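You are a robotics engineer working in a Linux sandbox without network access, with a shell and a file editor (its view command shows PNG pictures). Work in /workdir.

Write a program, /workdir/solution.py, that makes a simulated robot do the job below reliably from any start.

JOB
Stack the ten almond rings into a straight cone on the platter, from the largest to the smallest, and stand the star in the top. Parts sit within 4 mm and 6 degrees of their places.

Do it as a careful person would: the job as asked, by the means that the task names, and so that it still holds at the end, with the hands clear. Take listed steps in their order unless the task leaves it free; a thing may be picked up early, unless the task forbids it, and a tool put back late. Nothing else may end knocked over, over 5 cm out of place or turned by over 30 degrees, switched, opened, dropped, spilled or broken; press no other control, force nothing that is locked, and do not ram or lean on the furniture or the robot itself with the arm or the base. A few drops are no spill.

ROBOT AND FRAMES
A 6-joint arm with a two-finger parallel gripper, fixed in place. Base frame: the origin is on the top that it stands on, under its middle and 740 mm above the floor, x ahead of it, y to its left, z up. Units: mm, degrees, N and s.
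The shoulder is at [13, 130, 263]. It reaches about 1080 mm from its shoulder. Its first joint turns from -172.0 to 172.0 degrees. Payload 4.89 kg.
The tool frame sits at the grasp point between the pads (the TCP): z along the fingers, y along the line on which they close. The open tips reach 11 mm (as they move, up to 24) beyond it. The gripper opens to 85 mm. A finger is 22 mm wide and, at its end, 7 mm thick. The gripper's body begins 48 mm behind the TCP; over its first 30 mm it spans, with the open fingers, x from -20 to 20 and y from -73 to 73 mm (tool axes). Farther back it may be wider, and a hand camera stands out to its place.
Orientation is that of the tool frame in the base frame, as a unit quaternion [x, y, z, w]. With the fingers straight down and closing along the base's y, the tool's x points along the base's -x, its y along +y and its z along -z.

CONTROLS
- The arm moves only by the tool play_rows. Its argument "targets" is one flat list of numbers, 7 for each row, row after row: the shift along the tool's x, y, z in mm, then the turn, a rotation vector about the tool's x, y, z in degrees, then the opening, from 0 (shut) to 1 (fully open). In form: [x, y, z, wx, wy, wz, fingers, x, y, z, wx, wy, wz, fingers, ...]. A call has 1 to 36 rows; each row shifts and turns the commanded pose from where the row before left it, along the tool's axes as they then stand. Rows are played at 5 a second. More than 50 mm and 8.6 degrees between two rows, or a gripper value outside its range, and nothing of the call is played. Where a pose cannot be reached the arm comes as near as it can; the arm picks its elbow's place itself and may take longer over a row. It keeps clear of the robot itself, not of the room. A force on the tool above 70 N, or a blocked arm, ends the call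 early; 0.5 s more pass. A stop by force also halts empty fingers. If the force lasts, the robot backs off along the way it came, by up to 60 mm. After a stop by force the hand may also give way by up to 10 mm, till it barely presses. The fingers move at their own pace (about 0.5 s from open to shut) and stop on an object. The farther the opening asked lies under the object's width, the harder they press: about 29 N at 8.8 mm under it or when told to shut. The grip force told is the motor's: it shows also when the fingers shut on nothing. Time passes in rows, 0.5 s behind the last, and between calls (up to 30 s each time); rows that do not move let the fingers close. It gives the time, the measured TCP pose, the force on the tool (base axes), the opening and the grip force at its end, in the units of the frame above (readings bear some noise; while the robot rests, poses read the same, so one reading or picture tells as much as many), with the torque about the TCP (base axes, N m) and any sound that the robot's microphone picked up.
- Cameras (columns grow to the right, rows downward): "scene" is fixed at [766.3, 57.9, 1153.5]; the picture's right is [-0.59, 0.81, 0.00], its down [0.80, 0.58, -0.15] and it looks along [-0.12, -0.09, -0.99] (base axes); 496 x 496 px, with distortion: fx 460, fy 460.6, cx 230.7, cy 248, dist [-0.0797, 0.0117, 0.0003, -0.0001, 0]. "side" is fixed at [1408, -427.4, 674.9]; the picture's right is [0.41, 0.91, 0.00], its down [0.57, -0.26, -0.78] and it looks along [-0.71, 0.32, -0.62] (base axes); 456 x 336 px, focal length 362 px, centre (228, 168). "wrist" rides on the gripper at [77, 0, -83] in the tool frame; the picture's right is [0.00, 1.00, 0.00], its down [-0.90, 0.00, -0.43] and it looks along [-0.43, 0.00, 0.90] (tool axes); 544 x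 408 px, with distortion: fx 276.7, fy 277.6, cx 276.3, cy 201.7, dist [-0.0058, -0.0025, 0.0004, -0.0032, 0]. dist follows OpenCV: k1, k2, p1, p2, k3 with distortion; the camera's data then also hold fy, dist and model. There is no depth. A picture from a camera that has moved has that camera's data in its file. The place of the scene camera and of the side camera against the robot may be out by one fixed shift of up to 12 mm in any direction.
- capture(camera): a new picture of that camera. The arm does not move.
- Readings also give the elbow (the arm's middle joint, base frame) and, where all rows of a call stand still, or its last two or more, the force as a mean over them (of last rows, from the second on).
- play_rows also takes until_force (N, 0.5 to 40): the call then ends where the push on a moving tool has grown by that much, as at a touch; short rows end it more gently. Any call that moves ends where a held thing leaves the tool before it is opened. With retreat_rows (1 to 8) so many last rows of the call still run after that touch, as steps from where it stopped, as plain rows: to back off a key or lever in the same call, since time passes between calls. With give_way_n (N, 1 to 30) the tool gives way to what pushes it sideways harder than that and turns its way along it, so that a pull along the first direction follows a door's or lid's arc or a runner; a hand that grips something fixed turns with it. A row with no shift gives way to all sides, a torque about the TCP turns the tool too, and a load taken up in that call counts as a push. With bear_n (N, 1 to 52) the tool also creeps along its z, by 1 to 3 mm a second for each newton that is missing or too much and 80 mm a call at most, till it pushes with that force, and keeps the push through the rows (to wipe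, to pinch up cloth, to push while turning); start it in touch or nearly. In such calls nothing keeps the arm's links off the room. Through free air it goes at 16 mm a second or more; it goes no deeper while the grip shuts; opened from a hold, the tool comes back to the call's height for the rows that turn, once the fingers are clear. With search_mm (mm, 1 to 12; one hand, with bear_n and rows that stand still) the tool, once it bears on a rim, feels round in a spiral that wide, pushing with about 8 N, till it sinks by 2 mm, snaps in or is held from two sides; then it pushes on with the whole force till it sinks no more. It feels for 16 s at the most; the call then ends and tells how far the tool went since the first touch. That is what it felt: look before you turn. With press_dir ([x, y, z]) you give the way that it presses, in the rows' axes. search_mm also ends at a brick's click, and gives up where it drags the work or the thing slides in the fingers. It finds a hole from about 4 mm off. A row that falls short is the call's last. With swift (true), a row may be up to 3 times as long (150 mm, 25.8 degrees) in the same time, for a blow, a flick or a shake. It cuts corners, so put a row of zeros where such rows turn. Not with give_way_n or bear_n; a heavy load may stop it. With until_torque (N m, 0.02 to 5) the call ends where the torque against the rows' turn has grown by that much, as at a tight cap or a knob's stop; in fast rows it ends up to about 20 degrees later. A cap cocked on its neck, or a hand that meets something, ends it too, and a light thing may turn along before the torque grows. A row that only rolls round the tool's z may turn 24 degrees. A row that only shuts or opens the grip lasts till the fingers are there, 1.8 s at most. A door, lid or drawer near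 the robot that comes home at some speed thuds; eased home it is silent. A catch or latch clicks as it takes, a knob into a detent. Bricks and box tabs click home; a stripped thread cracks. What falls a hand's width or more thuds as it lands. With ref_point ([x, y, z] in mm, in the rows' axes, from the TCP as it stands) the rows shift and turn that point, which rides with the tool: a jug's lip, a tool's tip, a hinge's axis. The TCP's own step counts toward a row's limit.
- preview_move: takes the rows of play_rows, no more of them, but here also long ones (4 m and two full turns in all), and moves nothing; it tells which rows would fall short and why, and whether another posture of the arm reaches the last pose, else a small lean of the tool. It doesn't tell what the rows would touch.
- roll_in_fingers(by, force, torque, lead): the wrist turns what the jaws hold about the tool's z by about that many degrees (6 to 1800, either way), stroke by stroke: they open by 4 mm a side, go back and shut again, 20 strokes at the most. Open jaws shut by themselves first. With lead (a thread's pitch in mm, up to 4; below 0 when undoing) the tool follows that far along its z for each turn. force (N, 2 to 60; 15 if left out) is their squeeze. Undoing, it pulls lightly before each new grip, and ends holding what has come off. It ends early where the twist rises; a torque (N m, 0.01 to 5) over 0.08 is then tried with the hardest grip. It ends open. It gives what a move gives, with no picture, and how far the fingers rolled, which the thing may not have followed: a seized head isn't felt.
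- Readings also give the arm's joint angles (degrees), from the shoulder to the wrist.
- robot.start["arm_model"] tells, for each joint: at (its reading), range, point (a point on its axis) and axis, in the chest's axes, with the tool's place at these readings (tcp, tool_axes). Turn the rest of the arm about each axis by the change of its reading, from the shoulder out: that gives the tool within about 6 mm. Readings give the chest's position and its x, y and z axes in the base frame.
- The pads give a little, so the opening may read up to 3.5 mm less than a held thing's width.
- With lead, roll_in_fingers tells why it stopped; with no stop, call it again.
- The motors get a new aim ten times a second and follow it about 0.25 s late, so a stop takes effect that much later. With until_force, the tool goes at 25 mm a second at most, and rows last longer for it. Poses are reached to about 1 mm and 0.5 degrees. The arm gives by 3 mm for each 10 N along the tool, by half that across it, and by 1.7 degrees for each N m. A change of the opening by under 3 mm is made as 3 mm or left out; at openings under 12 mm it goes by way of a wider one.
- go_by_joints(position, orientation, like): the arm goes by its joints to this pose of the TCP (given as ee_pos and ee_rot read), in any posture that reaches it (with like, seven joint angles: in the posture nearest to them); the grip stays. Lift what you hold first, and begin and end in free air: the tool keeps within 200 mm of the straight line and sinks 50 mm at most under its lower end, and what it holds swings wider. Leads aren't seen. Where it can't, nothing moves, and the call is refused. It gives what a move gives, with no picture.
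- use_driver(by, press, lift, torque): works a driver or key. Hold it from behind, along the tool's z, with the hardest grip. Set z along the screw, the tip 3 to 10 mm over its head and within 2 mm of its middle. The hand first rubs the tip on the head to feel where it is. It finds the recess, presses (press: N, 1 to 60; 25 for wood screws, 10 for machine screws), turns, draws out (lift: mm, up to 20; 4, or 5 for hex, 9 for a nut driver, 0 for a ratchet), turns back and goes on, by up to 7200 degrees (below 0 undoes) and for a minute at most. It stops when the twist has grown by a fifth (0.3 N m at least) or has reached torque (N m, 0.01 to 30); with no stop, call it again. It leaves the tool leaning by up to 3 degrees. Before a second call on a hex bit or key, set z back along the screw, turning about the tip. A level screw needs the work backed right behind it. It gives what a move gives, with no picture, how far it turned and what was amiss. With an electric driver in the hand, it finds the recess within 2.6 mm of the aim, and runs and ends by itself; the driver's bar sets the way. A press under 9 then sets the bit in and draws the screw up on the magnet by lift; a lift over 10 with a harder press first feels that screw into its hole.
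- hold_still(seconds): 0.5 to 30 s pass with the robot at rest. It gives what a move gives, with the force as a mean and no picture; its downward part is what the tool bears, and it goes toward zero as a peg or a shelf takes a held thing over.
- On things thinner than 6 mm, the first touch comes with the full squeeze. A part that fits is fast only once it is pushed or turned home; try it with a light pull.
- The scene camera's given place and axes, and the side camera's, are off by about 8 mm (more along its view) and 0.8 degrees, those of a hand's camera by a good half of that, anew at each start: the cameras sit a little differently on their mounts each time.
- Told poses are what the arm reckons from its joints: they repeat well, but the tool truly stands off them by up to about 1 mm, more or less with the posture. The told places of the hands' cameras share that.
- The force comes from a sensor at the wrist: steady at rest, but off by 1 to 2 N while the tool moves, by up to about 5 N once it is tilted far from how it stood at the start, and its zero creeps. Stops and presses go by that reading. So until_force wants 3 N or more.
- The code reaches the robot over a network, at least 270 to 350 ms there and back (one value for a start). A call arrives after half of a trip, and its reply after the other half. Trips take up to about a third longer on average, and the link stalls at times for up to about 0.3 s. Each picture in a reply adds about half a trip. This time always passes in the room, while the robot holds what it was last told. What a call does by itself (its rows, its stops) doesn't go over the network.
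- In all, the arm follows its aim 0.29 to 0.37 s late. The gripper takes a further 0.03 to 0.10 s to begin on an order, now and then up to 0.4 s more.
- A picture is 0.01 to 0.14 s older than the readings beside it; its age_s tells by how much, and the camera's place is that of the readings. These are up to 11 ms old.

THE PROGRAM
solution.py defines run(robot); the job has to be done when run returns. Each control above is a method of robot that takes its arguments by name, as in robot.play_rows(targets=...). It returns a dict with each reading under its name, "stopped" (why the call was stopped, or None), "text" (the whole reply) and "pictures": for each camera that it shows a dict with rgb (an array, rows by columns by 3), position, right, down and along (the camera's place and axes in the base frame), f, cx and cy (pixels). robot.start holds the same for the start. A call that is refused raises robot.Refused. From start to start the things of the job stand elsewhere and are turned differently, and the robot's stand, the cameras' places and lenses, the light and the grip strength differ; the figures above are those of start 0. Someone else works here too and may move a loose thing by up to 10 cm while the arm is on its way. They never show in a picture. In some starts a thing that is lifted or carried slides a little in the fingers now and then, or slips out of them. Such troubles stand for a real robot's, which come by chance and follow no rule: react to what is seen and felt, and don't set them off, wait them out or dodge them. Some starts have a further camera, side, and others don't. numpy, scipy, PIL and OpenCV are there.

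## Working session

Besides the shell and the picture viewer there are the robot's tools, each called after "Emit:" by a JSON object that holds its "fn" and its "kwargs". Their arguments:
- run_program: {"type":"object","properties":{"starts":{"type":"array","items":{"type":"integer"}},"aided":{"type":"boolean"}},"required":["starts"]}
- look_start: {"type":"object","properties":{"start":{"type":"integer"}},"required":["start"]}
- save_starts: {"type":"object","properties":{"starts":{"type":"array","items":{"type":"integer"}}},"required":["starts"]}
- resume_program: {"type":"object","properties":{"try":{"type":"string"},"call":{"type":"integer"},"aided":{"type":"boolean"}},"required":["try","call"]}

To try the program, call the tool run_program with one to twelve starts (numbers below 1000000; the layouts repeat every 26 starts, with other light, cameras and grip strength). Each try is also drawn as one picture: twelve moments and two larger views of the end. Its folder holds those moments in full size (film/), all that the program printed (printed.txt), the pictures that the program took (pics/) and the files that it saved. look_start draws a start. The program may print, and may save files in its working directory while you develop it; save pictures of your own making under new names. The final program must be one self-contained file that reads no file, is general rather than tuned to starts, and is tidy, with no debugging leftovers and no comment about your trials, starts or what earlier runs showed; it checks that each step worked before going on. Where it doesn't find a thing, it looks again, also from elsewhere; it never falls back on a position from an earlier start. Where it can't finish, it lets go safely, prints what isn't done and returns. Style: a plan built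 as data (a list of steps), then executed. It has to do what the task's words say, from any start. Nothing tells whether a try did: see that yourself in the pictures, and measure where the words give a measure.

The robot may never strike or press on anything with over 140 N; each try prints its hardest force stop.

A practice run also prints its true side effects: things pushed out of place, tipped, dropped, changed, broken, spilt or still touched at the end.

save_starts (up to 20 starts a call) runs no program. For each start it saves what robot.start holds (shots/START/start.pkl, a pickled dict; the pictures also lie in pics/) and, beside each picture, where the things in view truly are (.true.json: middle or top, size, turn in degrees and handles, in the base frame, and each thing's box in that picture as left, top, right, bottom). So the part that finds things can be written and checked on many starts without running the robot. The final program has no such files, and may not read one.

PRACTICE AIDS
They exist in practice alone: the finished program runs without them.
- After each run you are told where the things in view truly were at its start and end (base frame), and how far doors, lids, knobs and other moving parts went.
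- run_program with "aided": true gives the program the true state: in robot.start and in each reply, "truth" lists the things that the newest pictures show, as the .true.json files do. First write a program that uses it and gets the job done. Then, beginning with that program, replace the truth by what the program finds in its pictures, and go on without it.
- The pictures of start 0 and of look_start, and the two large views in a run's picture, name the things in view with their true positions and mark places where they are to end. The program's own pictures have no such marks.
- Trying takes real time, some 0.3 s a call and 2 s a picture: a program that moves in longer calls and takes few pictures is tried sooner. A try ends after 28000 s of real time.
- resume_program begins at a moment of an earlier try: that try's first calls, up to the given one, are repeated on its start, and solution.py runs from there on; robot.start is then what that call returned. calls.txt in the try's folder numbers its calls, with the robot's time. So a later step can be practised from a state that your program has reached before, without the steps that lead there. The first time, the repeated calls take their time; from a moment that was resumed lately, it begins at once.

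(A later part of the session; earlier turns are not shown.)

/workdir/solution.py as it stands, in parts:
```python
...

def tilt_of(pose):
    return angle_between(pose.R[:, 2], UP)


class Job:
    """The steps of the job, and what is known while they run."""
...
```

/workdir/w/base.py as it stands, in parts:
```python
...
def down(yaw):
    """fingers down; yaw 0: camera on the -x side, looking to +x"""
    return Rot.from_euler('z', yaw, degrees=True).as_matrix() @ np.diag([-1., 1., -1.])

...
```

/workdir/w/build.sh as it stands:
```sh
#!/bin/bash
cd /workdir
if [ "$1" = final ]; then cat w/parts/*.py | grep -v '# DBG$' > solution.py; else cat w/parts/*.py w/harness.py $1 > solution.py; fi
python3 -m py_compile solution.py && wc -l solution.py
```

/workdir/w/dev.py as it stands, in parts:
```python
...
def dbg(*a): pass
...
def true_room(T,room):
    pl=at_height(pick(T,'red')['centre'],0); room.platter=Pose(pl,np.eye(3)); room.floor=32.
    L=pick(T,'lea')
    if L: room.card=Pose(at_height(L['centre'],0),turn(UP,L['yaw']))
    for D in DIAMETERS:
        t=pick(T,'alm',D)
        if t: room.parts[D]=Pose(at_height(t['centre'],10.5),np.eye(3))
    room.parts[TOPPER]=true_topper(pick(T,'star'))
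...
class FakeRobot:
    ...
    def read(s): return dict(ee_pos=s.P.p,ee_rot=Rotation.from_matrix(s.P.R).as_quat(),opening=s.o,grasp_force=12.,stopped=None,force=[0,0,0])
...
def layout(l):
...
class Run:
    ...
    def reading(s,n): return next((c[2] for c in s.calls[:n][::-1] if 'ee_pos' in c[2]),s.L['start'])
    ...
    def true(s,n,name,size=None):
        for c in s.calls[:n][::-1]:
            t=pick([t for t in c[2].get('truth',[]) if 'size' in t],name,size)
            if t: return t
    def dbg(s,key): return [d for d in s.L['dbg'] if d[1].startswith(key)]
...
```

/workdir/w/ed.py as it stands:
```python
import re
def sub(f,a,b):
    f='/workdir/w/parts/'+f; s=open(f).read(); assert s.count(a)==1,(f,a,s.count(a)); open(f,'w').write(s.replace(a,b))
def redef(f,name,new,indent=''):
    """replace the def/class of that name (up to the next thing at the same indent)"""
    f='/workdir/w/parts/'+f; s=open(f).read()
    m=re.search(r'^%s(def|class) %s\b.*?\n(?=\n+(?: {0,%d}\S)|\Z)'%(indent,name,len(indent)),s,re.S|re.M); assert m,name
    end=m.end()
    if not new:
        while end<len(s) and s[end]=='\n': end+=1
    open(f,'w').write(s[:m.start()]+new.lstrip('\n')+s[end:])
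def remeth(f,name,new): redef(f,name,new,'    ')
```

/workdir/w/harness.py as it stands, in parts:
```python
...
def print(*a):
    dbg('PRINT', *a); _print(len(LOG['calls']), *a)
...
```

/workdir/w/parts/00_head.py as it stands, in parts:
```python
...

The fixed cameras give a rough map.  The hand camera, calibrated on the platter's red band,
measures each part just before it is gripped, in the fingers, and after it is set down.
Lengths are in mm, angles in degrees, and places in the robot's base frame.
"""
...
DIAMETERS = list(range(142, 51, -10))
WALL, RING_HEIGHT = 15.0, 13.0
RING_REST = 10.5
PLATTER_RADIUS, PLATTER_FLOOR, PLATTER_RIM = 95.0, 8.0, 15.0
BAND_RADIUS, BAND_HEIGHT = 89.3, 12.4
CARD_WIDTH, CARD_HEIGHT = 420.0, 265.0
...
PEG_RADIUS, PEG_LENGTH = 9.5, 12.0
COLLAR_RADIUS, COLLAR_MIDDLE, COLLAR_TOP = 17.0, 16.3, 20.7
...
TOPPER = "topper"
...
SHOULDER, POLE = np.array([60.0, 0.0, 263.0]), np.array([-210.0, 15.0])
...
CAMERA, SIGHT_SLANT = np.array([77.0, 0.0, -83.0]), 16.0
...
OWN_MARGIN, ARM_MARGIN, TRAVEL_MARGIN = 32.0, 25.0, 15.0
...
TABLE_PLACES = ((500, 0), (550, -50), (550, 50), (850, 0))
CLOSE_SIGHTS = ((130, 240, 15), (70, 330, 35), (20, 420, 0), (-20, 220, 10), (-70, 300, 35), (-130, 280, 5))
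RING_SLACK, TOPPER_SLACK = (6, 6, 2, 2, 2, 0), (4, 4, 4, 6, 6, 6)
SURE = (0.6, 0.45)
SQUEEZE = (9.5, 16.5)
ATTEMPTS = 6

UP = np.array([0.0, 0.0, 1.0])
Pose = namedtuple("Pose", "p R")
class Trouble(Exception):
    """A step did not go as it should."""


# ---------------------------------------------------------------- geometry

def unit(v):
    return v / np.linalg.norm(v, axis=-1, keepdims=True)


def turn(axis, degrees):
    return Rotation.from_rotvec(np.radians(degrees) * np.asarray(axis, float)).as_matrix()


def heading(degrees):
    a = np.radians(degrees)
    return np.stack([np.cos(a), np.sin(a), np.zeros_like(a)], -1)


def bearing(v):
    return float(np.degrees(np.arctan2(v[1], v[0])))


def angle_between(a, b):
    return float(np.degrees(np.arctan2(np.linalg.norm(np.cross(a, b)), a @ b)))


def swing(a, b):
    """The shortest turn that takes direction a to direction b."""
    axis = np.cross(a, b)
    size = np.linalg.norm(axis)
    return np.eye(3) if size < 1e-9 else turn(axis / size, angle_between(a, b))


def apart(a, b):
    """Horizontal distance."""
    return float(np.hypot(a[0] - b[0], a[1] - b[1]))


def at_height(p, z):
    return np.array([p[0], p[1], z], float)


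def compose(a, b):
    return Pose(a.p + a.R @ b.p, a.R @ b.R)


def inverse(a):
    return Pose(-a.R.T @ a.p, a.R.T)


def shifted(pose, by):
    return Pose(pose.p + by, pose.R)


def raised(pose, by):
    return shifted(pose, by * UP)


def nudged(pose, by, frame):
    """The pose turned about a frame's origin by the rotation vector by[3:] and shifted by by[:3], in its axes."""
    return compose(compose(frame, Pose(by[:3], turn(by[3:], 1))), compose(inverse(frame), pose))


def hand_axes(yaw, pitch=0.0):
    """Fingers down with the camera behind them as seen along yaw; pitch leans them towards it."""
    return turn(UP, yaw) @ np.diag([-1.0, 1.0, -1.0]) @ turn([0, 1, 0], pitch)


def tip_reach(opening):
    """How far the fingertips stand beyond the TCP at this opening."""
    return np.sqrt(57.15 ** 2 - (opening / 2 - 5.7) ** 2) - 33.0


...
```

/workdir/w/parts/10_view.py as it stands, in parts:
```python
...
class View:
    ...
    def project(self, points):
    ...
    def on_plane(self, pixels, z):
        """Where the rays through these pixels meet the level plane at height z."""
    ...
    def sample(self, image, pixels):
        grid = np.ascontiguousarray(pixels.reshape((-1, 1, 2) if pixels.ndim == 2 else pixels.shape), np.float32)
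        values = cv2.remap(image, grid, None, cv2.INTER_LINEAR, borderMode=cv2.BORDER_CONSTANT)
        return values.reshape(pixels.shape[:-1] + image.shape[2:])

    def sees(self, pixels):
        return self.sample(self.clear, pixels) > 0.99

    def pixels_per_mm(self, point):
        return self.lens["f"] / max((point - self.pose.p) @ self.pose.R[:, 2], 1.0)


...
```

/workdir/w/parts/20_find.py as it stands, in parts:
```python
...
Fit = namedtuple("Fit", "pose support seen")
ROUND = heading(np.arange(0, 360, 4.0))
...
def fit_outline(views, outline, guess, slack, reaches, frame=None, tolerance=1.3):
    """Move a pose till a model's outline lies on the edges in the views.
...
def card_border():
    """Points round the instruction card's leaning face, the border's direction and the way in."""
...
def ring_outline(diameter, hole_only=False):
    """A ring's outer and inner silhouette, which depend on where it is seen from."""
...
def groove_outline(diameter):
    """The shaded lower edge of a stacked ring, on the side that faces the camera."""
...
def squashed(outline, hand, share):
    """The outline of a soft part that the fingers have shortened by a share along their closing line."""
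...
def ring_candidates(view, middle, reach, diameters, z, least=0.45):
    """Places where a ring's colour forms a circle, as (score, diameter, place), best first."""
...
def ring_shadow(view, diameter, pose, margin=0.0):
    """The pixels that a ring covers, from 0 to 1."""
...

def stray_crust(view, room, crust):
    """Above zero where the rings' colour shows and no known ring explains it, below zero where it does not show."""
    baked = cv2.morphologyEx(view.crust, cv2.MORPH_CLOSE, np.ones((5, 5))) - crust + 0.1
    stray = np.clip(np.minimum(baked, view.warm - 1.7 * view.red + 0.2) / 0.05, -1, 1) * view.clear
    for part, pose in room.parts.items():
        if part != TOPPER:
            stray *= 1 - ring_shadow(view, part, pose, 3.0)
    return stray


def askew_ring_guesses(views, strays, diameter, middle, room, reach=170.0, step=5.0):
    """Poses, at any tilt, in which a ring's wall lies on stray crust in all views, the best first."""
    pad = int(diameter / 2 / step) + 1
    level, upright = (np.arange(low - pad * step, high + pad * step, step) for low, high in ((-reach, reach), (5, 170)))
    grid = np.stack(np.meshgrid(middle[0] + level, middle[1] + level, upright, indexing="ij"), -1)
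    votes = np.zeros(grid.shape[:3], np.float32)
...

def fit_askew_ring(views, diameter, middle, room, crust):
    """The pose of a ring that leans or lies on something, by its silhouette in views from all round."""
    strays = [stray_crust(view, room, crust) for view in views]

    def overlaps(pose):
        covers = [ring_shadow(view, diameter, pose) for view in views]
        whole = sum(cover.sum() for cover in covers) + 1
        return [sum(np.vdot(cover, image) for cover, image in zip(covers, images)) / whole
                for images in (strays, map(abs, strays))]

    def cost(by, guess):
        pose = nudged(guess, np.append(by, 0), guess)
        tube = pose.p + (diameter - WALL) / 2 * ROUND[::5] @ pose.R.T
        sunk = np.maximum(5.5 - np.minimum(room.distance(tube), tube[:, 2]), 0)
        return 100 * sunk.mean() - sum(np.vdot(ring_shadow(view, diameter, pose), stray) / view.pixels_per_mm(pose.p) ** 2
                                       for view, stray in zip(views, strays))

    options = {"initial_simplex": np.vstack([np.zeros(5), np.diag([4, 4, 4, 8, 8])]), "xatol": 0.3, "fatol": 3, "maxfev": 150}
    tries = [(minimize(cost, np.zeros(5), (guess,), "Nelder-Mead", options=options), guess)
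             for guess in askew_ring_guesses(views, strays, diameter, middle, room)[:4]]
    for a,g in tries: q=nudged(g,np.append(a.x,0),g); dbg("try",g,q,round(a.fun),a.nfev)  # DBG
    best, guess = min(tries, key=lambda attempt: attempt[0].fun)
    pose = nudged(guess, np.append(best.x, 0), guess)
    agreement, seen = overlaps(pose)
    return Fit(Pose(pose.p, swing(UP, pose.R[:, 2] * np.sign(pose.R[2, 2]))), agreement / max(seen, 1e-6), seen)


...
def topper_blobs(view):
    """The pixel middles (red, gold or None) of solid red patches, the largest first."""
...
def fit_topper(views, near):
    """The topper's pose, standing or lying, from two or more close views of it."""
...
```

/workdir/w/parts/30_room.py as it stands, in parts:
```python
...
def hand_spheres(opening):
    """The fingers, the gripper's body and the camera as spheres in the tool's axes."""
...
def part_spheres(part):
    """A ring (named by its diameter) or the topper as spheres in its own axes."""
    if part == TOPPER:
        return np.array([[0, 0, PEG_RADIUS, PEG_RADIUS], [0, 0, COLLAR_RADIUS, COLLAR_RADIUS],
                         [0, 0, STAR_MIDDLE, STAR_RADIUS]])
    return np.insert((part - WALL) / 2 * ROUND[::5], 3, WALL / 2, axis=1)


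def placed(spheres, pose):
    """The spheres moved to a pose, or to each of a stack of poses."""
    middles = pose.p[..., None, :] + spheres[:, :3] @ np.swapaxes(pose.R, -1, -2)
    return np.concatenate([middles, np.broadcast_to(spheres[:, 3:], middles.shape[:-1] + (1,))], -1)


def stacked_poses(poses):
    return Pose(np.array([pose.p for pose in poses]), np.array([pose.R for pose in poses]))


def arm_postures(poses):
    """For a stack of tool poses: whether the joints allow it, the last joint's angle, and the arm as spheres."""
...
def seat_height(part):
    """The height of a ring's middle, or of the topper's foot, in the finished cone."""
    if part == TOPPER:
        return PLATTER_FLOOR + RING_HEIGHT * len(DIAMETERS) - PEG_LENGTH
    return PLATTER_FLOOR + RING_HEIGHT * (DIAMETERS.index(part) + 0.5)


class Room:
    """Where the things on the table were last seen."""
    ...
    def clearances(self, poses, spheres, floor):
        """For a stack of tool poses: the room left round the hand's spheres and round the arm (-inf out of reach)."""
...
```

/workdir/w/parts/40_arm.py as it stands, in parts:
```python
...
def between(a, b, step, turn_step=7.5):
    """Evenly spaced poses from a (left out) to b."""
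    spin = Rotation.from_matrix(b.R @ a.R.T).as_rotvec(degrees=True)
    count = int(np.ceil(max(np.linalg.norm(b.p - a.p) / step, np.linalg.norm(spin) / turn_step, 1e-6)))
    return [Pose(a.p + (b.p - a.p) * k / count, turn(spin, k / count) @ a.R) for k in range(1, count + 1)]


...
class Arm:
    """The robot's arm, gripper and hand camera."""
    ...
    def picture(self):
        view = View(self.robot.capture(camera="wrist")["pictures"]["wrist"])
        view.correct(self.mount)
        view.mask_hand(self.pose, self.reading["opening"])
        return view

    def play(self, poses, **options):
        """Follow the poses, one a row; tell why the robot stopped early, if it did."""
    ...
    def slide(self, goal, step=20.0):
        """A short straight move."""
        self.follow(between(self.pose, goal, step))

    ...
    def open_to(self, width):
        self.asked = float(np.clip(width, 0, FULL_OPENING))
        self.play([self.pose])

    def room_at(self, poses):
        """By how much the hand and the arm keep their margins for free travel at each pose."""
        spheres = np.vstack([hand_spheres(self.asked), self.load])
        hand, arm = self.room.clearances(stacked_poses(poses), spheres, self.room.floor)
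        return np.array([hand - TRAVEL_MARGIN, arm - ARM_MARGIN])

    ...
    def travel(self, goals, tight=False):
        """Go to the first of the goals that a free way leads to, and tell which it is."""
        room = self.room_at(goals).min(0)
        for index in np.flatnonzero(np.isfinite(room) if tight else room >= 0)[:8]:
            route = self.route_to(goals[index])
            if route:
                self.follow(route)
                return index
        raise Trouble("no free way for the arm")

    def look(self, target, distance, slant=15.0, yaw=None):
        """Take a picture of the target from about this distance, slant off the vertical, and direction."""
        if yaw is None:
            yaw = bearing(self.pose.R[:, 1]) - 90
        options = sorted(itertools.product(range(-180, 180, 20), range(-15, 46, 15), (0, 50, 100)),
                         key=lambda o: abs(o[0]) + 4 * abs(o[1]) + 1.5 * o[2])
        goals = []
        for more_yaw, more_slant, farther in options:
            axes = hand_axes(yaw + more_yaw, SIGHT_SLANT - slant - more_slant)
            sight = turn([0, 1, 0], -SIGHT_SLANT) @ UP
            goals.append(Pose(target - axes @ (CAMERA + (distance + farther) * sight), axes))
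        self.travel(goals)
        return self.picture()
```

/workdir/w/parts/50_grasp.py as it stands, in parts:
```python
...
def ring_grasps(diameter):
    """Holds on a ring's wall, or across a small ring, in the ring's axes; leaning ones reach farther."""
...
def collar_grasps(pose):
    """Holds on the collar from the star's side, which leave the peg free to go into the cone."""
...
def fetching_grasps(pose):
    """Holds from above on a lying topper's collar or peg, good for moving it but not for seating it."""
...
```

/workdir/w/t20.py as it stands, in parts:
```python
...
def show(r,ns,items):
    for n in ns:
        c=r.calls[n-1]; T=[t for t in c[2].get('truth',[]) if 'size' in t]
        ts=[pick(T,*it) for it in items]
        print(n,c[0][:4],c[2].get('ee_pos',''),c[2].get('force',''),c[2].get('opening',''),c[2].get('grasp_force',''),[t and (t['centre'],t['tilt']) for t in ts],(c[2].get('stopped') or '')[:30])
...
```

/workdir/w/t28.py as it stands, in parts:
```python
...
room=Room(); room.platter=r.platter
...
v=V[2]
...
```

```bash
cd /workdir/w; cp -r parts parts_v3; python3 - <<'E'
exec(open('/workdir/w/ed.py').read())
sub('00_head.py','''The fixed cameras give a rough map.  The hand camera, calibrated on the platter's red band,
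measures each part just before it is gripped, in the fingers, and after it is set down.
''','''The hand camera, calibrated on the platter's red band, finds the parts and measures each one
just before it is gripped, in the fingers, and after it is set down.
''')
sub('00_head.py','RING_REST = 10.5\n','SHEET_TOP, RING_REST = 4.0, 10.5\n')
sub('00_head.py','''SQUEEZE = (9.5, 16.5)
ATTEMPTS = 6
''','''SQUEEZE, SQUEEZE_SPAN, FIRMER = 13.0, 3.5, 4.0
SEATED, ASTRAY, LEVEL = 2.2, 3.4, 5.0
CONE_CHECKS = (112, 82, 52, TOPPER)
ATTEMPTS = 8
''')
sub('00_head.py','''    """A step did not go as it should."""
''','''    """A step did not go as it should."""


class NoWay(Trouble):
    """The arm has no free way to where it should go."""
''')
sub('00_head.py','''def apart(a, b):''','''def tilt_of(pose):
    return angle_between(pose.R[:, 2], UP)


def apart(a, b):''')
redef('20_find.py','stray_crust','''
def stray_crust(view, room, crust):
    """Above zero where the rings' colour shows and nothing known explains it, below zero where it does not show."""
    baked = cv2.morphologyEx(view.crust, cv2.MORPH_CLOSE, np.ones((5, 5))) - crust + 0.1
    stray = np.clip(np.minimum(baked, view.warm - 1.7 * view.red + 0.2) / 0.05, -1, 1) * view.clear
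    for part, pose in room.parts.items():
        if part != TOPPER:
            stray *= 1 - ring_shadow(view, part, pose, 3.0)
    border = room.card.p + card_border()[0] @ room.card.R.T
    border = border[(border - view.pose.p) @ view.pose.R[:, 2] > 20]
    most = np.ones_like(stray)
    if len(border):
        cv2.fillConvexPoly(most, cv2.convexHull(np.round(view.project(border)).astype(np.int32)), 0.0)
    return np.minimum(stray, most)
''')
redef('20_find.py','fit_askew_ring','''
def fit_askew_ring(views, diameter, middle, room, crust):
    """The pose of a ring that may lean or lie on something, by its silhouette in views from all round."""
    strays = [stray_crust(view, room, crust) for view in views]

    def covered(pose, images):
        """The images' sum over the ring's silhouettes, in square mm."""
        return sum(np.vdot(ring_shadow(view, diameter, pose), image) / view.pixels_per_mm(pose.p) ** 2
                   for view, image in zip(views, images))

    def cost(by, guess):
        pose = nudged(guess, np.append(by, 0), guess)
        tube = pose.p + (diameter - WALL) / 2 * ROUND[::5] @ pose.R.T
        sunk = np.maximum(5.5 - np.minimum(room.distance(tube), tube[:, 2]), 0)
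        return 100 * sunk.mean() - covered(pose, strays)

    options = {"initial_simplex": np.vstack([np.zeros(5), np.diag([4, 4, 4, 8, 8])]), "xatol": 0.3, "fatol": 3}
    tries = [(minimize(cost, np.zeros(5), (guess,), "Nelder-Mead", options=options), guess)
             for guess in askew_ring_guesses(views, strays, diameter, middle, room)[:4]]
    best, guess = min(tries, key=lambda attempt: attempt[0].fun)
    pose = nudged(guess, np.append(best.x, 0), guess)
    pose = Pose(pose.p, swing(UP, pose.R[:, 2] * np.sign(pose.R[2, 2])))
    seen = covered(pose, map(abs, strays)) + 1
    return Fit(pose, covered(pose, strays) / seen, seen / (covered(pose, map(np.ones_like, strays)) + 1))
''')
remeth('40_arm.py','lower','''
    def creep(self, goal):
        """Creep to the goal or onto what is in the way; tell how far short of the goal that is."""
        way, touch = unit(goal.p - self.pose.p), np.inf
        for _ in range(4):
            stopped = self.play(between(self.pose, goal, 2.0), until_force=3.0)
            dbg("low", self.pose.p - goal.p, self.reading["force"], stopped and stopped[-40:])  # DBG
            if not stopped:
                return 0.0
            if "force" not in stopped:
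                raise Trouble(stopped)
            short = (goal.p - self.pose.p) @ way
            if short < 5 or touch - short < 1.5:
                break
            touch = short
            self.slide(shifted(self.pose, -4 * way))
        return short
''')
sub('40_arm.py','raise Trouble("no free way for the arm")','raise NoWay("no free way for the arm")')
remeth('40_arm.py','look','''
    def look(self, target, distance, slant=15.0, yaw=None, unlike=()):
        """Take a picture of the target from about this distance, slant off the vertical, and direction."""
        if yaw is None:
            yaw = bearing(self.pose.R[:, 1]) - 90
        options = sorted(itertools.product(range(-180, 180, 20), range(-15, min(46, 76 - slant), 15), (0, 50, 100)),
                         key=lambda o: abs(o[0]) + 4 * abs(o[1]) + 1.5 * o[2])
        sight = turn([0, 1, 0], -SIGHT_SLANT) @ UP
        goals = []
        for more_yaw, more_slant, farther in options:
            axes = hand_axes(yaw + more_yaw, SIGHT_SLANT - slant - more_slant)
            if all(angle_between(axes @ sight, target - view.pose.p) > 22 for view in unlike):
                goals.append(Pose(target - axes @ (CAMERA + (distance + farther) * sight), axes))
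        self.travel(goals)
        return self.picture()

    def look_round(self, target, distance, slant, turns):
        """Views of the target from several directions, starting on the side that the wrist is turned to."""
        way = 1 if arm_postures(stacked_poses([self.pose]))[1][0] > 0 else -1
        views = []
        for by in turns:
            with suppress(NoWay):
                views.append(self.look(target, distance, slant, bearing(target - SHOULDER) + way * by, views))
        if len(views) < 2:
            raise NoWay("the arm cannot look at it from two sides")
        return views
''')
sub('40_arm.py','def look(self, target, distance, slant=15.0,','def look(self, target, distance, slant,')
open('/workdir/w/parts/50_grasp.py','a').write('''

def way_out(part, pose):
    """The direction from which the hand comes to a part, and in which it lifts it."""
    return UP if part == TOPPER else unit(UP + pose.R[:, 2])


def hover_height(part):
    return 72.0 if part == TOPPER else 48.0


def centred(in_hand, part, grasp):
    """A part's pose in the tool's axes once the closing fingers have drawn it to their middle."""
    planned = inverse(grasp.hand)
    if part == TOPPER:
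        spot = COLLAR_MIDDLE * UP
        axes = swing(in_hand.R[:, 2], in_hand.R[:, 2] * [1, 0, 1] + planned.R[:, 2] * [0, 1, 0]) @ in_hand.R
        collar = (in_hand.p + in_hand.R @ spot) * [1, 0, 1] + (planned.p + planned.R @ spot) * [0, 1, 0]
        return Pose(collar - axes @ spot, axes)
    offset = planned.p[1] - 0.7 * np.sign(planned.p[1]) * (grasp.width == WALL)
    return Pose(np.array([in_hand.p[0], offset, in_hand.p[2]]), in_hand.R)


def fit_in_hand(view, part, grasp, hand, expected):
    """The pose of a held part, which may have slid between the pads or swung about them."""
    closing = hand.R[:, 1]
    across = unit(np.cross(closing, expected.R[:, 2]))
    pads = Pose(hand.p + 0.8 * tip_reach(grasp.width) * hand.R[:, 2],
                np.column_stack([across, closing, np.cross(across, closing)]))
    swings = [(0, 10), (0, -10), (0, 20), (0, -20)]
    if part == TOPPER:
        outline, slack = topper_outline, (3, 0.3, 3, 0.5, 6, 6)
    elif grasp.width == part:
        outline, slack = squashed(ring_outline(part), hand, 0.04), (4, 1, 4, 1, 4, 0)
    else:
        outline, slack = squashed(ring_outline(part), hand, 0.058), (4, 1, 2, 6, 4, 0)
        droop = -np.sign((expected.p - pads.p) @ closing) * np.sign(pads.R[2, 2])
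        swings = [(droop * angle, 0) for angle in (7, 14, 21, 30)] + swings[:2]
    fits = []
    for about_across, about_closing in [(0, 0)] + swings:
        guess = nudged(expected, np.array([0, 0, 0, about_across, about_closing, 0.0]), pads)
        fits.append(fit_outline([view], outline, guess, slack, (6, 4, 2.5, 2), pads))
    return max(fits, key=lambda fit: fit.support + 0.04 * (fit is fits[0]))
''')
E
cat > parts/60_job.py <<'E'


# ---------------------------------------------------------------- knowing the table

class Survey:
    """Finds the things on the table with the hand camera and keeps the room's map true."""

    def __init__(self, arm):
        self.arm, self.room = arm, arm.room
        self.stacked = []
        self.homes = {}
        self.crust = 0.5

    def find_platter(self):
        places = [self.room.platter.p] if self.room.platter else []
        for place in places + [SHOULDER * [1, 1, 0] + reach * heading(way) for reach, way in TABLE_PLACES]:
            with suppress(NoWay):
                platter = find_platter(self.arm.look(place, 600, 10, bearing(place - SHOULDER)), place, 450)
                if platter:
                    self.move_platter(platter)
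                    return
        raise Trouble("the platter is not to be seen")

    def calibrate(self, sights):
        """Find the hand camera's mounting error from views of the platter: (direction, distance, slant)."""
        platter = self.room.platter
        views = [self.arm.look(platter.p, distance, slant, bearing(platter.p - SHOULDER) + yaw)
                 for yaw, distance, slant in sights]
        mount, platter, misfits = calibrate(views, platter)
        dbg("cal", mount, platter.p, misfits)  # DBG
        dbg("mount", Pose(mount, np.eye(3)), platter)  # DBG
        if misfits.max() > 0.6:
            self.find_platter()
            raise Trouble("the views of the platter disagree")
        self.arm.mount, self.room.platter = mount, platter
        return views

    def find_card(self):
        for sights in CARD_SIGHTS:
            self.room.card = find_card(self.calibrate(sights), self.room.platter)
            if self.room.card:
                self.room.floor = 32.0
                return
        raise Trouble("the card is not to be seen")

    def search_places(self):
        """Places round the platter to look at, first those to either side as seen from the card."""
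        along = bearing(self.room.card.R[:, 0])
        return [self.room.platter.p + reach * heading(along + way) for reach, way in SEARCH_PLACES]

    def scan(self, place, distance):
        """Look at a place and note the loose parts round it."""
        view = self.arm.look(at_height(place, 0), distance, 10, bearing(place - SHOULDER))
        self.note_rings(view, place, 380.0)
        for red, _ in topper_blobs(view)[::-1]:
            collar = view.on_plane(red, COLLAR_RADIUS)[0]
            if TOPPER not in self.stacked and apart(collar, place) < 380.0:
                self.room.parts[TOPPER] = Pose(at_height(collar, 0), np.eye(3))

    def note_rings(self, view, place, reach):
        loose = [diameter for diameter in DIAMETERS if diameter not in self.stacked]
        best = {}
        for _, diameter, middle in ring_candidates(view, place, reach, loose, RING_REST)[:25] if loose else []:
            fit = fit_outline([view], ring_outline(diameter), Pose(middle, np.eye(3)), (10, 10, 0, 0, 0, 0), (4, 3))
            if fit.support > 0.7 and fit.support * fit.seen > best.get(diameter, 0.5):
                best[diameter], self.room.parts[diameter] = fit.support * fit.seen, fit.pose
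        for diameter in best:
            middle = self.room.parts[diameter].p
            self.homes.setdefault(diameter, middle)
            if best[diameter] == max(best.values()):
                wall = view.project(middle + (diameter - WALL) / 2 * ROUND)
                self.crust = np.median(view.sample(view.crust, wall[view.sees(wall)]))

    def map_table(self):
        for place in self.search_places()[:2]:
            self.scan(place, 480.0)
        dbg("map", list(self.room.parts))  # DBG

    def whereabouts(self, part):
        """Places where a part may be: where it last was, wherever a search shows it, and on the cone."""
        places = self.search_places()
        if part in self.room.parts:
            places.insert(0, self.room.parts[part].p)
            yield places[0]
        for place in places:
            self.room.parts.pop(part, None)
            with suppress(NoWay):
                self.scan(place, 400.0)
            if part in self.room.parts:
                yield self.room.parts[part].p
        yield at_height(self.room.platter.p, seat_height(part))

    def measure(self, part, thorough=False):
        """Find a loose part's pose; give the close views in which its whole outline shows."""
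        for place in self.whereabouts(part):
            with suppress(NoWay):
                fit, views = self.sight_topper(place) if part == TOPPER else self.sight_ring(part, place, thorough)
                dbg("meas", part, fit)  # DBG
                if fit.support > SURE[part == TOPPER] and fit.seen > (0.5 if views else 0.15):
                    self.room.parts[part] = fit.pose
                    return views
        raise Trouble("it is not to be found")

    def sight_topper(self, place):
        views = self.arm.look_round(place + 22 * UP, 175, 30, (-70, 0, 70))
        return fit_topper(views, place + COLLAR_RADIUS * UP), views

    def sight_ring(self, diameter, place, thorough):
        """One view does for a ring that lies flat; in doubt it is looked at from all round."""
        views = [self.arm.look(place, 250, 15)]
        self.note_rings(views[0], place, 160.0)
        guess = self.room.parts.get(diameter, Pose(place, np.eye(3)))
        fit = fit_outline(views, ring_outline(diameter), guess, RING_SLACK, (6, 4, 2.5))
        if not thorough and fit.support > SURE[0] and fit.seen > 0.5:
            return fit, views
        views += self.arm.look_round(guess.p + 15 * UP, 290, 45, (-135, -45, 45, 135))
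        self.room.parts.pop(diameter, None)
        askew = fit_askew_ring(views, diameter, guess.p, self.room, self.crust)
        fit = fit_outline(views, ring_outline(diameter), askew.pose, (4, 4, 4, 6, 6, 0), (4, 2.5))
        dbg("askew", askew, fit)  # DBG
        return (fit, views[:1]) if askew.seen > 0.8 and fit.support > SURE[0] else (askew, [])

    def track_platter(self, view):
        """Update the place of the platter, and of the cone on it; tell whether the view shows it."""
        fit = fit_outline([view], band_outline, self.room.platter, (10, 10, 0, 0, 0, 0), (8, 4, 3))
        dbg("plat", fit)  # DBG
        if fit.support < 0.5 or fit.support * fit.seen < 0.18:
            return False
        self.move_platter(fit.pose)
        return True

    def move_platter(self, pose):
        for part in self.stacked:
            self.room.parts[part] = shifted(self.room.parts[part], pose.p - self.room.platter.p)
        self.room.platter = pose

    def look_at_cone(self):
        """A view down the cone's axis, wherever the platter now stands."""
        for _ in range(3):
            before = self.room.platter.p
            view = self.arm.look(before, 277 + RING_HEIGHT * len(self.stacked) / 2, 0)
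            if not self.track_platter(view):
                self.find_platter()
            elif apart(before, self.room.platter.p) < 5:
                return view
        raise Trouble("the platter could not be measured")

    def seat(self, part):
        """Where the part belongs: a ring over the platter's middle, the topper over the top ring's."""
        below = self.room.parts[DIAMETERS[-1]] if part == TOPPER else self.room.platter
        return at_height(below.p, seat_height(part))

    def check_ring(self, diameter):
        """Look at the top ring's hole; tell how far it is off the platter's middle."""
        view = self.look_at_cone()
        guess = Pose(self.seat(diameter), np.eye(3))
        fit = fit_outline([view], ring_outline(diameter, hole_only=True), guess, (10, 10, 0, 0, 0, 0), (8, 4, 2.5),
                          tolerance=2.2)
        dbg("check", fit, round(apart(fit.pose.p, guess.p), 1))  # DBG
        if fit.support < 0.6:
            raise Trouble("the ring is not on the cone")
        self.room.parts[diameter] = Pose(fit.pose.p, swing(self.room.parts[diameter].R[:, 2], UP) @ self.room.parts[diameter].R)
        return fit.pose.p - guess.p

    def rings_astray(self):
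        """The stacked rings whose grooves, seen from the sides and then once more, are off the platter's middle."""
        views, astray = [], [part for part in self.stacked if part != TOPPER]
        for turns in ((-115, 0, 115), (-140, -60, 60)):
            if astray:
                middle = self.room.platter.p + RING_HEIGHT * len(self.stacked) / 2 * UP
                views += self.arm.look_round(middle, 260, 65, turns)
                band = fit_outline(views, band_outline, self.room.platter, (10, 10, 2, 0, 0, 0), (8, 4, 3))
                if band.support < 0.4:
                    self.look_at_cone()
                    raise Trouble("the platter is not where it was")
                fits = {ring: fit_outline(views, groove_outline(ring), Pose(self.seat(ring), np.eye(3)),
                                          (8, 8, 1.5, 0, 0, 0), (5, 4, 3, 2)) for ring in astray}
                dbg("cone", band, *fits.values())  # DBG
                astray = [ring for ring, fit in fits.items() if fit.support > 0.5 and apart(fit.pose.p, band.pose.p) > ASTRAY]
        return astray


# ---------------------------------------------------------------- taking and placing

Held = namedtuple("Held", "part pose grasp origin")


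class Job:
    """The steps that move things."""

    def __init__(self, robot):
        self.room = Room()
        self.arm = Arm(robot, self.room)
        self.survey = Survey(self.arm)
        self.stacked = self.survey.stacked
        self.held = None
        self.in_doubt = False
        self.blocked, self.slipped = [], []

    def rise(self):
        pose = self.arm.pose
        self.arm.slide(Pose(at_height(pose.p, max(pose.p[2], CARD_HEIGHT + 135)), pose.R), 45.0)

    def staging(self, part, origin):
        """The shift from a part's seat to where it waits: beside the cone, on the side that it comes from."""
        way = unit((origin.p - self.room.platter.p) * [1, 1, 0])
        return 48 * UP + (PLATTER_RADIUS + (COLLAR_RADIUS if part == TOPPER else part / 2)) * way

    def placings(self, held):
        """The hand's poses that seat a part held so; first those turned least, with the cone not behind the part."""
        hands = [compose(Pose(self.survey.seat(held.part), turn(UP, yaw)), inverse(held.pose)) for yaw in range(0, 360, 15)]
        aside = self.staging(held.part, held.origin)
        hand, arm = self.room.clearances(stacked_poses(hands), hand_spheres(held.grasp.opening), 0.0)
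        free = ((hand > (-5 if held.part == TOPPER else -1.5)) & (arm > ARM_MARGIN)
                & (self.arm.room_at([shifted(hand, aside) for hand in hands]).min(0) > 0))
        roll = arm_postures(stacked_poses([self.arm.pose] + hands))[1]
        behind = np.maximum(np.cross(stacked_poses(hands).R[..., 1], unit(aside * [1, 1, 0]))[:, 2], 0.2)
        return [hands[k] for k in np.argsort(abs(roll[1:] - roll[0]) + 0.5 * abs(roll[1:]) + 400 * behind) if free[k]]

    def ranked(self, grasps, part, pose):
        """The holds on a part at this pose that the arm reaches with room for the fingers, the best first."""
        hands = stacked_poses([compose(pose, grasp.hand) for grasp in grasps])
        costs = np.array([grasp.cost for grasp in grasps])
        for opening in {grasp.opening for grasp in grasps}:
            which = np.array([grasp.opening == opening for grasp in grasps])
            rooms = [self.room.clearances(Pose(hands.p[which] + lift * way_out(part, pose), hands.R[which]),
                                          hand_spheres(opening), 0.0) for lift in (0, 8, 20, hover_height(part))]
            hand, arm = np.min(rooms, 0)
            costs[which] += np.where((hand > 1) & (arm > 1), 2 * np.clip(5 - hand, 0, 5) + 0.05 * np.clip(70 - arm, 0, 70)
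                                     + 1.5 * np.clip(ARM_MARGIN - arm, 0, ARM_MARGIN), np.inf)
        roll = arm_postures(hands)[1]
        costs += 0.015 * abs(roll - arm_postures(stacked_poses([self.arm.pose]))[1]) + 0.01 * abs(roll)
        if part != TOPPER:
            outward = (hands.p - pose.p) * [1, 1, 0] / ((part - WALL) / 2)
            costs += 10 * np.clip(outward @ self.room.card.R[:, 1] + 0.2, 0, 1)
        for failed in self.blocked:
            alike = (np.linalg.norm(hands.p - failed.p, axis=1) < 35) & (abs(hands.R[..., 1] @ failed.R[:, 1]) > 0.85)
            costs += 15 * alike
        return [grasps[k] for k in np.argsort(costs) if np.isfinite(costs[k])]

    def seating_grasps(self, part, pose):
        """The best few holds with which a part at this pose can be both taken and seated."""
        if apart(pose.p, self.room.platter.p) < PLATTER_RADIUS or part != TOPPER and tilt_of(pose) > LEVEL:
            return []
        grasps = self.ranked(collar_grasps(pose) if part == TOPPER else ring_grasps(part), part, pose)
        return list(itertools.islice((g for g in grasps if self.placings(Held(part, inverse(g.hand), g, pose))), 6))

    def pick(self, part, grasps, views):
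        """Grip the part and lift it; the views that measured it are checked from just above it."""
        arm, pose = self.arm, self.room.parts[part]
        if not grasps:
            raise Trouble("there is no way to grip it")
        way, height = way_out(part, pose), hover_height(part)
        grasps = [grasp for grasp in grasps if grasp.opening == grasps[0].opening]
        arm.open_to(grasps[0].opening)
        grasp = grasps[arm.travel([shifted(compose(pose, g.hand), height * way) for g in grasps], tight=True)]
        if views:
            view = arm.picture()
            outline, slack = (topper_outline, TOPPER_SLACK) if part == TOPPER else (ring_outline(part), RING_SLACK)
            fit = fit_outline(views + [view], outline, pose, slack, (4, 2.5, 2))
            here = fit_outline([view], outline, fit.pose, np.full(6, 0.01), (3,))
            dbg("hover", here, fit)  # DBG
            if here.support < 0.3:
                raise Trouble("it has been moved")
            pose = self.room.parts[part] = fit.pose
        hand = compose(pose, grasp.hand)
        dbg("grasp", hand.p, round(angle_between(hand.R[:, 2], -UP)), grasp.width)  # DBG
        arm.slide(shifted(hand, (height - 12) * way))
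        if arm.creep(hand) > 2.0:
            self.blocked.append(hand)
            raise Trouble("a finger came down on something")
        self.grip(part, grasp)
        self.held = Held(part, centred(compose(inverse(arm.pose), pose), part, grasp), grasp, pose)
        del self.room.parts[part]
        arm.load = placed(part_spheres(part), self.held.pose)
        arm.slide(shifted(arm.pose, 55 * way), 12.0)

    def grip(self, part, grasp):
        """Close the fingers, a little tighter or looser each time, till the squeeze is firm but gentle."""
        wanted = SQUEEZE + FIRMER * (part in self.slipped)
        pinch, stiffness = (4.5, 2.5) if grasp.width == part else (2.3, 4.5)
        pinch += (wanted - SQUEEZE) / stiffness
        for _ in range(6):
            self.arm.open_to(grasp.width - pinch)
            force = self.arm.reading["grasp_force"]
            dbg("grip", round(pinch, 1), self.arm.reading["opening"], force)  # DBG
            if abs(force - wanted) < SQUEEZE_SPAN or part == TOPPER and force > wanted:
                return
            self.arm.open_to(grasp.opening)
            pinch += np.clip((wanted - force) / stiffness, -2.0, 9.0 / stiffness)
        raise Trouble("the fingers found nothing")

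    def check_hold(self):
        """Take note if the held part has slid in the fingers; lay it down if it hangs."""
        part, hand = self.held.part, self.arm.pose
        if self.arm.reading["grasp_force"] < 2:
            raise Trouble("it is no longer in the fingers")
        expected = compose(hand, self.held.pose)
        fit = fit_in_hand(self.arm.picture(), part, self.held.grasp, hand, expected)
        dbg("inhand", expected, fit)  # DBG
        sure = fit.support > SURE[part == TOPPER]
        if sure and np.linalg.norm(fit.pose.p - expected.p) > 2.5:
            self.held = self.held._replace(pose=compose(inverse(hand), fit.pose))
        hangs = tilt_of(fit.pose) > LEVEL if sure else part != TOPPER
        if hangs and part != TOPPER and self.slipped.count(part) < 2:
            self.slipped.append(part)
            self.set_aside()
            raise Trouble("it has swung in the fingers")

    def seating(self):
        """The hand's poses that seat the held part; without any, the part is laid down."""
        hands = self.placings(self.held)
        if not hands:
            self.set_aside()
            raise Trouble("it cannot be seated as it is held")
        return hands

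    def place(self, allowance=0.0):
        """Set the held part on the cone, aiming off along the fingers' closing line by the allowance."""
        arm, part = self.arm, self.held.part
        sunk = PEG_LENGTH if part == TOPPER else 0.0
        hands = self.seating()
        hand = hands[arm.travel([shifted(hand, self.staging(part, self.held.origin)) for hand in hands])]
        self.check_hold()
        axes = swing(hand.R @ self.held.pose.R[:, 2], UP) @ hand.R @ self.held.pose.R

        def seated():
            return compose(Pose(self.survey.seat(part) + allowance * hand.R[:, 1], axes), inverse(self.held.pose))

        arm.travel([raised(seated(), sunk + 28)], tight=True)
        if not self.survey.track_platter(arm.picture()):
            self.survey.look_at_cone()
            arm.travel([raised(seated(), sunk + 28)], tight=True)
        arm.slide(raised(seated(), max(8, sunk + 4)), 8.0)
        short = arm.creep(raised(seated(), -2.5)) - 2.5
        dbg("down", round(short, 1), arm.reading["force"], compose(arm.pose, self.held.pose))  # DBG
        if part == TOPPER and short > 8.5:
            arm.slide(raised(arm.pose, 40))
            self.set_aside()
            raise Trouble("the peg has not gone in")
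        self.release()

    def release(self):
        arm = self.arm
        self.room.parts[self.held.part] = compose(arm.pose, self.held.pose)
        opening, self.held, arm.load = self.held.grasp.opening, None, np.zeros((0, 4))
        arm.open_to(opening)
        arm.slide(raised(arm.pose, 75), 15.0)

    def resting_places(self):
        """Poses on the sheets, where rings were, in which the held part can be laid down and taken again."""
        part, in_hand, grasp, origin = self.held
        axes = origin.R if part == TOPPER else swing(origin.R[:, 2], UP) @ origin.R
        spheres = placed(part_spheres(part), Pose(np.zeros(3), axes))
        height = SHEET_TOP - (spheres[:, 2] - spheres[:, 3]).min() if part == TOPPER else RING_REST
        homes = sorted(self.survey.homes.items(), key=lambda home: (home[0] != part, -home[0]))
        for (_, spot), yaw in itertools.product(homes, (0, 60, -60, 120, -120, 180)):
            there = Pose(at_height(spot, height), turn(UP, yaw) @ axes)
            hand = compose(there, inverse(in_hand))
            load = np.vstack([hand_spheres(grasp.opening), self.arm.load])
            hand_room, arm_room = self.room.clearances(stacked_poses([hand, raised(hand, 60)]), load, -10.0)
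            if hand_room.min() > 5 and arm_room.min() > ARM_MARGIN and self.seating_grasps(part, there):
                yield there

    def set_aside(self):
        """Lay the held part down on a free place, or else where it was taken from."""
        there = next(self.resting_places(), self.held.origin)
        hand = compose(there, inverse(self.held.pose))
        dbg("aside", there, hand)  # DBG
        self.arm.travel([raised(hand, 60)], tight=True)
        self.arm.slide(raised(hand, 25))
        self.arm.creep(raised(hand, -8))
        self.release()

    def move_aside(self, part, views):
        """Take a part with any hold, and lay it down on a free place."""
        pose = self.room.parts[part]
        grasps = collar_grasps(pose) + fetching_grasps(pose) if part == TOPPER else ring_grasps(part)
        self.pick(part, self.ranked(grasps, part, pose), views)
        self.set_aside()

    def take(self, part):
        """Pick a part up with a hold that can seat it; one that lies awkwardly is first moved aside."""
        if self.held:
            self.set_aside()
        for _ in range(4):
            views = self.survey.measure(part, self.in_doubt)
            grasps = self.seating_grasps(part, self.room.parts[part])
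            if not grasps:
                self.move_aside(part, views)
            if self.in_doubt:
                self.check_cone()
            elif grasps:
                self.pick(part, grasps, views)
                return
        raise Trouble("there is no good way to take it")

    def stack(self, diameter):
        """Put a ring on the cone, and set it again with the same hold till it lies in the middle."""
        self.take(diameter)
        _, _, grasp, origin = self.held
        allowance = 0.0
        for again in range(4):
            if again:
                self.pick(diameter, [grasp], [])
                self.held = self.held._replace(origin=origin)
            self.place(allowance)
            closing = self.arm.pose.R[:, 1]
            miss = self.survey.check_ring(diameter)
            if np.linalg.norm(miss) < SEATED:
                self.stacked.append(diameter)
                return
            allowance -= miss @ closing
        raise Trouble("it will not stay in the middle")

    def crown(self, part):
        """Stand the topper in the top ring, and see that it is upright and all the way in."""
        self.take(part)
        self.place()
        fit, _ = self.survey.sight_topper(self.survey.seat(part))
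        dbg("crown", Pose(self.survey.seat(part), np.eye(3)), fit)  # DBG
        if fit.support < SURE[1]:
            raise Trouble("the star is not on the cone")
        self.room.parts[part] = fit.pose
        miss = fit.pose.p + COLLAR_TOP * fit.pose.R[:, 2] - at_height(self.room.platter.p, seat_height(part) + COLLAR_TOP)
        if np.linalg.norm(miss) > ASTRAY or tilt_of(fit.pose) > LEVEL:
            raise Trouble("the star is not straight in the top")
        self.stacked.append(part)

    def check_cone(self):
        """See that no ring has been pushed off its place; if one has, take the cone down as far as that."""
        astray = self.survey.rings_astray()
        if self.in_doubt and self.stacked and self.stacked[-1] != TOPPER:
            top = self.stacked.pop()
            if np.linalg.norm(self.survey.check_ring(top)) > ASTRAY:
                astray.append(top)
            self.stacked.append(top)
        if not astray:
            self.in_doubt = False
            return
        while astray[0] in self.stacked:
            part = self.stacked.pop()
            if part != TOPPER:
                self.survey.check_ring(part)
            self.move_aside(part, [])
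        raise Trouble(f"the {astray[0]} mm ring had left its place")

    def recover(self):
        """After a trouble: note where a lost part fell, and lift the hand clear."""
        arm = self.arm
        self.in_doubt = bool(self.survey.homes)
        if self.held and arm.reading["grasp_force"] < 2:
            part, fallen = self.held.part, compose(arm.pose, self.held.pose)
            dbg("lost", part, fallen)  # DBG
            self.slipped.append(part)
            self.room.parts[part] = Pose(at_height(fallen.p, RING_REST), np.eye(3))
            self.held, arm.load = None, np.zeros((0, 4))
        with suppress(Trouble):
            arm.slide(raised(arm.pose, max(25, 110 - arm.pose.p[2])), 15.0)

    def retire(self):
        """Lay down whatever is still held, and take the hand well clear."""
        if self.held:
            self.set_aside()
        self.survey.arm.look(self.room.platter.p, 480, 0) if self.room.card else None


# ---------------------------------------------------------------- the plan

Step = namedtuple("Step", "text action arguments part", defaults=((), None))


def make_plan(job):
    plan = [
        Step("lift the hand above the table", job.rise),
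        Step("find the platter", job.survey.find_platter),
        Step("find the card", job.survey.find_card),
        Step("calibrate the hand camera", job.survey.calibrate, (CLOSE_SIGHTS,)),
        Step("find the loose parts", job.survey.map_table),
    ]
    for part in DIAMETERS + [TOPPER]:
        if part == TOPPER:
            plan.append(Step("stand the star in the top", job.crown, (part,), part))
        else:
            plan.append(Step(f"stack the {part} mm ring", job.stack, (part,), part))
        if part in CONE_CHECKS:
            plan.append(Step("check that the cone is straight", job.check_cone))
    return plan + [Step("take the hand clear", job.retire)]


def run(robot):
    job = Job(robot)
    plan = make_plan(job)
    number, failures = 0, [0] * len(plan)
    while number < len(plan) and failures[number] < ATTEMPTS:
        step = plan[number]
        try:
            step.action(*step.arguments)
            number += 1
        except (Trouble, robot.Refused) as trouble:
            print(f"{step.text}: {trouble}")
            failures[number] += 1
            job.recover()
            number = min([number] + [k for k, other in enumerate(plan) if other.part and other.part not in job.stacked])
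    if number == len(plan):
        print("The cone is stacked and the star stands in its top.")
        return
    with suppress(Trouble, robot.Refused):
        job.retire()
    print("Not done: " + "; ".join(step.text for step in plan[number:]))
E
python3 - <<'E'
exec(open('/workdir/w/ed.py').read())
sub('00_head.py','CLOSE_SIGHTS =','''SEARCH_PLACES = ((370, 0), (370, 180), (0, 0), (640, 0), (640, 180), (400, -50), (400, -130), (400, 50), (400, 130))
CARD_SIGHTS = (((-120, 560, 15), (-50, 520, 20), (20, 600, 5), (80, 520, 15), (140, 560, 15)),
               ((150, 620, 20), (90, 640, 5), (30, 560, 20), (-30, 640, 10), (-90, 580, 20), (-150, 620, 10)))
CLOSE_SIGHTS =''')
sub('60_job.py','''        self.survey.arm.look(self.room.platter.p, 480, 0) if self.room.card else None
''','''        if self.room.card:
            self.arm.look(self.room.platter.p, 480, 0)
''')
sub('60_job.py','''

# ---------------------------------------------------------------- knowing''','''
# ---------------------------------------------------------------- knowing''')
E
cat > ksim.py <<'E'
exec(open('/workdir/w/dev.py').read())
class FV: 
    def __init__(s,P): s.pose=compose(P,Pose(CAMERA,np.eye(3)))
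Arm.picture=lambda s:FV(s.pose)
def ksim(l):
    T=layout(l); rb=FakeRobot(); job=Job(rb); true_room(T,job.room); out=[]; t0=time.time(); sv=job.survey
    sv.homes={D:job.room.parts[D].p for D in DIAMETERS if D in job.room.parts}
    sv.track_platter=lambda v:True
    def hold():
        b=np.cross(job.arm.pose.R[:,1],unit((job.held.origin.p-job.room.platter.p)*[1,1,0]))[2]
        if b>0.35: out.append('B%.1f'%b)
    job.check_hold=hold
    def tr(f,*a):
        try: return f(*a) or True
        except Trouble as e: out.append('!%s:%s'%(f.__name__,e)); job.held=None; job.arm.load=np.zeros((0,4)); rb.P=Pose(np.array([450,100,400.]),hand_axes(0)); job.arm.reading=rb.read()
    pl=job.room.platter.p
    def around(c,*a):
        vs=tr(job.arm.look_round,c,*a)
        if vs: out.append('('+' '.join('%d/%d'%((bearing(c-v.pose.p)-bearing(c-SHOULDER)+180)%360-180,angle_between(v.pose.p-c,UP)) for v in vs)+')')
    for yaw,d,sl in CLOSE_SIGHTS: tr(job.arm.look,pl,d,sl,bearing(pl-SHOULDER)+yaw)
    for p in sv.search_places()[:2]: tr(job.arm.look,p,480,10,bearing(p-SHOULDER))
    for part in DIAMETERS+[TOPPER]:
        if part not in job.room.parts: job.room.parts[part]=Pose(sv.seat(part),np.eye(3)); out.append('?'); continue
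        P=job.room.parts[part]
        if part==TOPPER: around(P.p+22*UP,175,30,(-70,0,70))
        else: tr(job.arm.look,P.p,250,15)
        if not job.seating_grasps(part,P): out.append('fetch'); tr(job.move_aside,part,[]); P=job.room.parts.get(part,P); out.append(str(P.p.round()))
        if tr(job.pick,part,job.seating_grasps(part,P),[]):
            lean=angle_between(job.held.grasp.hand.R[:,2],-UP)
            if lean>1: out.append('%s%s/%.0f'%(part,'' if job.held.grasp.width==WALL else 'a',lean))
            tr(job.place)
        job.room.parts[part]=Pose(sv.seat(part),np.eye(3))
        tr(job.arm.look,pl,300,0)
        if part in (112,TOPPER): around(pl+seat_height(part)/2*UP,260,65,(-115,0,115))
    tr(job.retire)
    return '%d %s rows %d %.0fs'%(l,' '.join(out),rb.rows,time.time()-t0)
from multiprocessing import Pool
with Pool(6) as p: print('\n'.join(p.map(ksim,list(map(int,sys.argv[1:]) if sys.argv[1:] else range(26)))))
E
nproc; OMP_NUM_THREADS=1 python3 ksim.py
```

```text
2
0 132/15 (-115/65 -39/65 115/65) 72a/10 52a/20 (69/29 0/30 -70/30) (114/65 -39/65 -115/65) rows 1128 30s
1 (115/64 -39/64 -115/64) 72a/35 52a/5 (69/30 0/29 -69/30) toppera/60 (114/64 -39/64 -114/64) rows 1171 31s
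2 (115/64 -39/64 -114/64) (-69/29 0/29 70/29) toppera/60 (115/64 -40/64 -114/64) rows 1151 30s
3 (115/64 -40/64 -114/64) 52a/5 (69/30 0/29 -70/30) (-114/64 -40/64 115/64) rows 1149 31s
4 (115/64 -39/64 -115/64) 72a/10 52a/5 (-69/29 0/29 70/29) (114/64 -39/64 -115/65) rows 1150 32s
5 132/20 (115/64 -39/64 -115/64) 52a/28 (-69/29 0/29 70/29) (115/64 -40/64 -114/64) rows 1149 30s
6 132/10 (114/65 -39/65 -115/65) 52a/15 (-70/30 0/30 69/30) toppera/60 (114/64 -39/64 -114/64) rows 1173 31s
7 (114/65 -39/65 -115/65) 52a/10 (-70/30 0/30 69/29) (115/65 -39/65 -115/65) rows 1150 31s
8 (-114/65 -19/64 -164/65) 72a/5 52a/10 (70/29 0/30 -70/29) (-115/65 -39/65 115/64) rows 1149 35s
9 (-115/64 40/64 114/64) (-49/44 0/44 50/44) toppera/30 (-115/64 40/64 114/64) rows 1139 31s
10 (115/65 -39/64 -114/64) 72a/10 52a/5 (-70/29 0/30 70/29) toppera/60 (-114/65 -40/65 115/64) rows 1190 32s
11 132/10 (-115/64 -40/64 114/64) 72a/5 52a/15 (69/30 0/30 -69/29) toppera/60 (115/64 -39/64 -114/64) rows 1161 31s
12 (-115/64 39/64 115/65) (-29/45 0/59 30/59) fetch !move_aside:there is no way to grip it [1082.  167.   15.] !pick:there is no way to grip it (115/65 -20/65 -115/65) rows 1044 34s
13 (-114/65 -39/65 115/65) 52a/10 (69/30 0/29 -70/29) (-114/64 -40/64 115/64) rows 1146 32s
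14 (114/65 -39/65 -115/65) 52a/10 (-70/29 0/29 69/29) (114/64 -39/64 -115/65) rows 1163 32s
15 (115/65 -39/64 -114/65) 52a/10 (70/30 0/30 -69/29) (-114/64 -40/64 115/64) rows 1140 32s
16 132/5 (-114/65 -39/65 115/64) 72a/5 52a/15 (69/30 0/30 -70/30) (115/64 -39/64 -115/65) rows 1174 32s
17 (115/64 -39/64 -115/65) 72a/35 (70/30 0/29 -70/29) (114/64 -39/64 -114/64) rows 1144 32s
18 (-115/65 -40/65 -165/65) 52a/10 (-70/29 0/29 69/29) (114/64 -59/64 -114/65) rows 1162 35s
19 (115/65 -19/65 -115/65) 72a/5 52a/5 (69/30 0/30 -69/29) (-115/64 -20/65 115/64) rows 1139 31s
20 (115/64 -60/64 -114/65) 52a/10 (-70/30 0/29 70/30) (115/65 -59/65 -114/65) rows 1165 33s
21 (-115/64 -39/65 115/64) 72a/10 62a/5 (69/30 0/30 -70/30) toppera/60 (-115/64 -39/65 115/64) rows 1177 32s
22 132/10 (115/65 -59/65 -115/65) 52a/20 (-70/29 0/30 70/29) (115/64 -59/65 -115/65) rows 1151 32s
23 (115/65 -39/64 -114/64) 72a/5 52a/5 (-69/29 0/29 69/29) (115/64 -39/64 -114/64) rows 1145 31s
24 (115/64 -39/64 -115/64) 102/5 72a/10 (69/30 0/30 -69/30) (115/64 -39/64 -115/64) rows 1159 12s
25 132/5 (-114/65 -39/65 115/64) 52a/15 (70/30 0/29 -69/30) (-115/64 -40/64 115/64) rows 1132 10s
```

```bash
cd /workdir/w; ./build.sh
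```

```text
1541 solution.py
```

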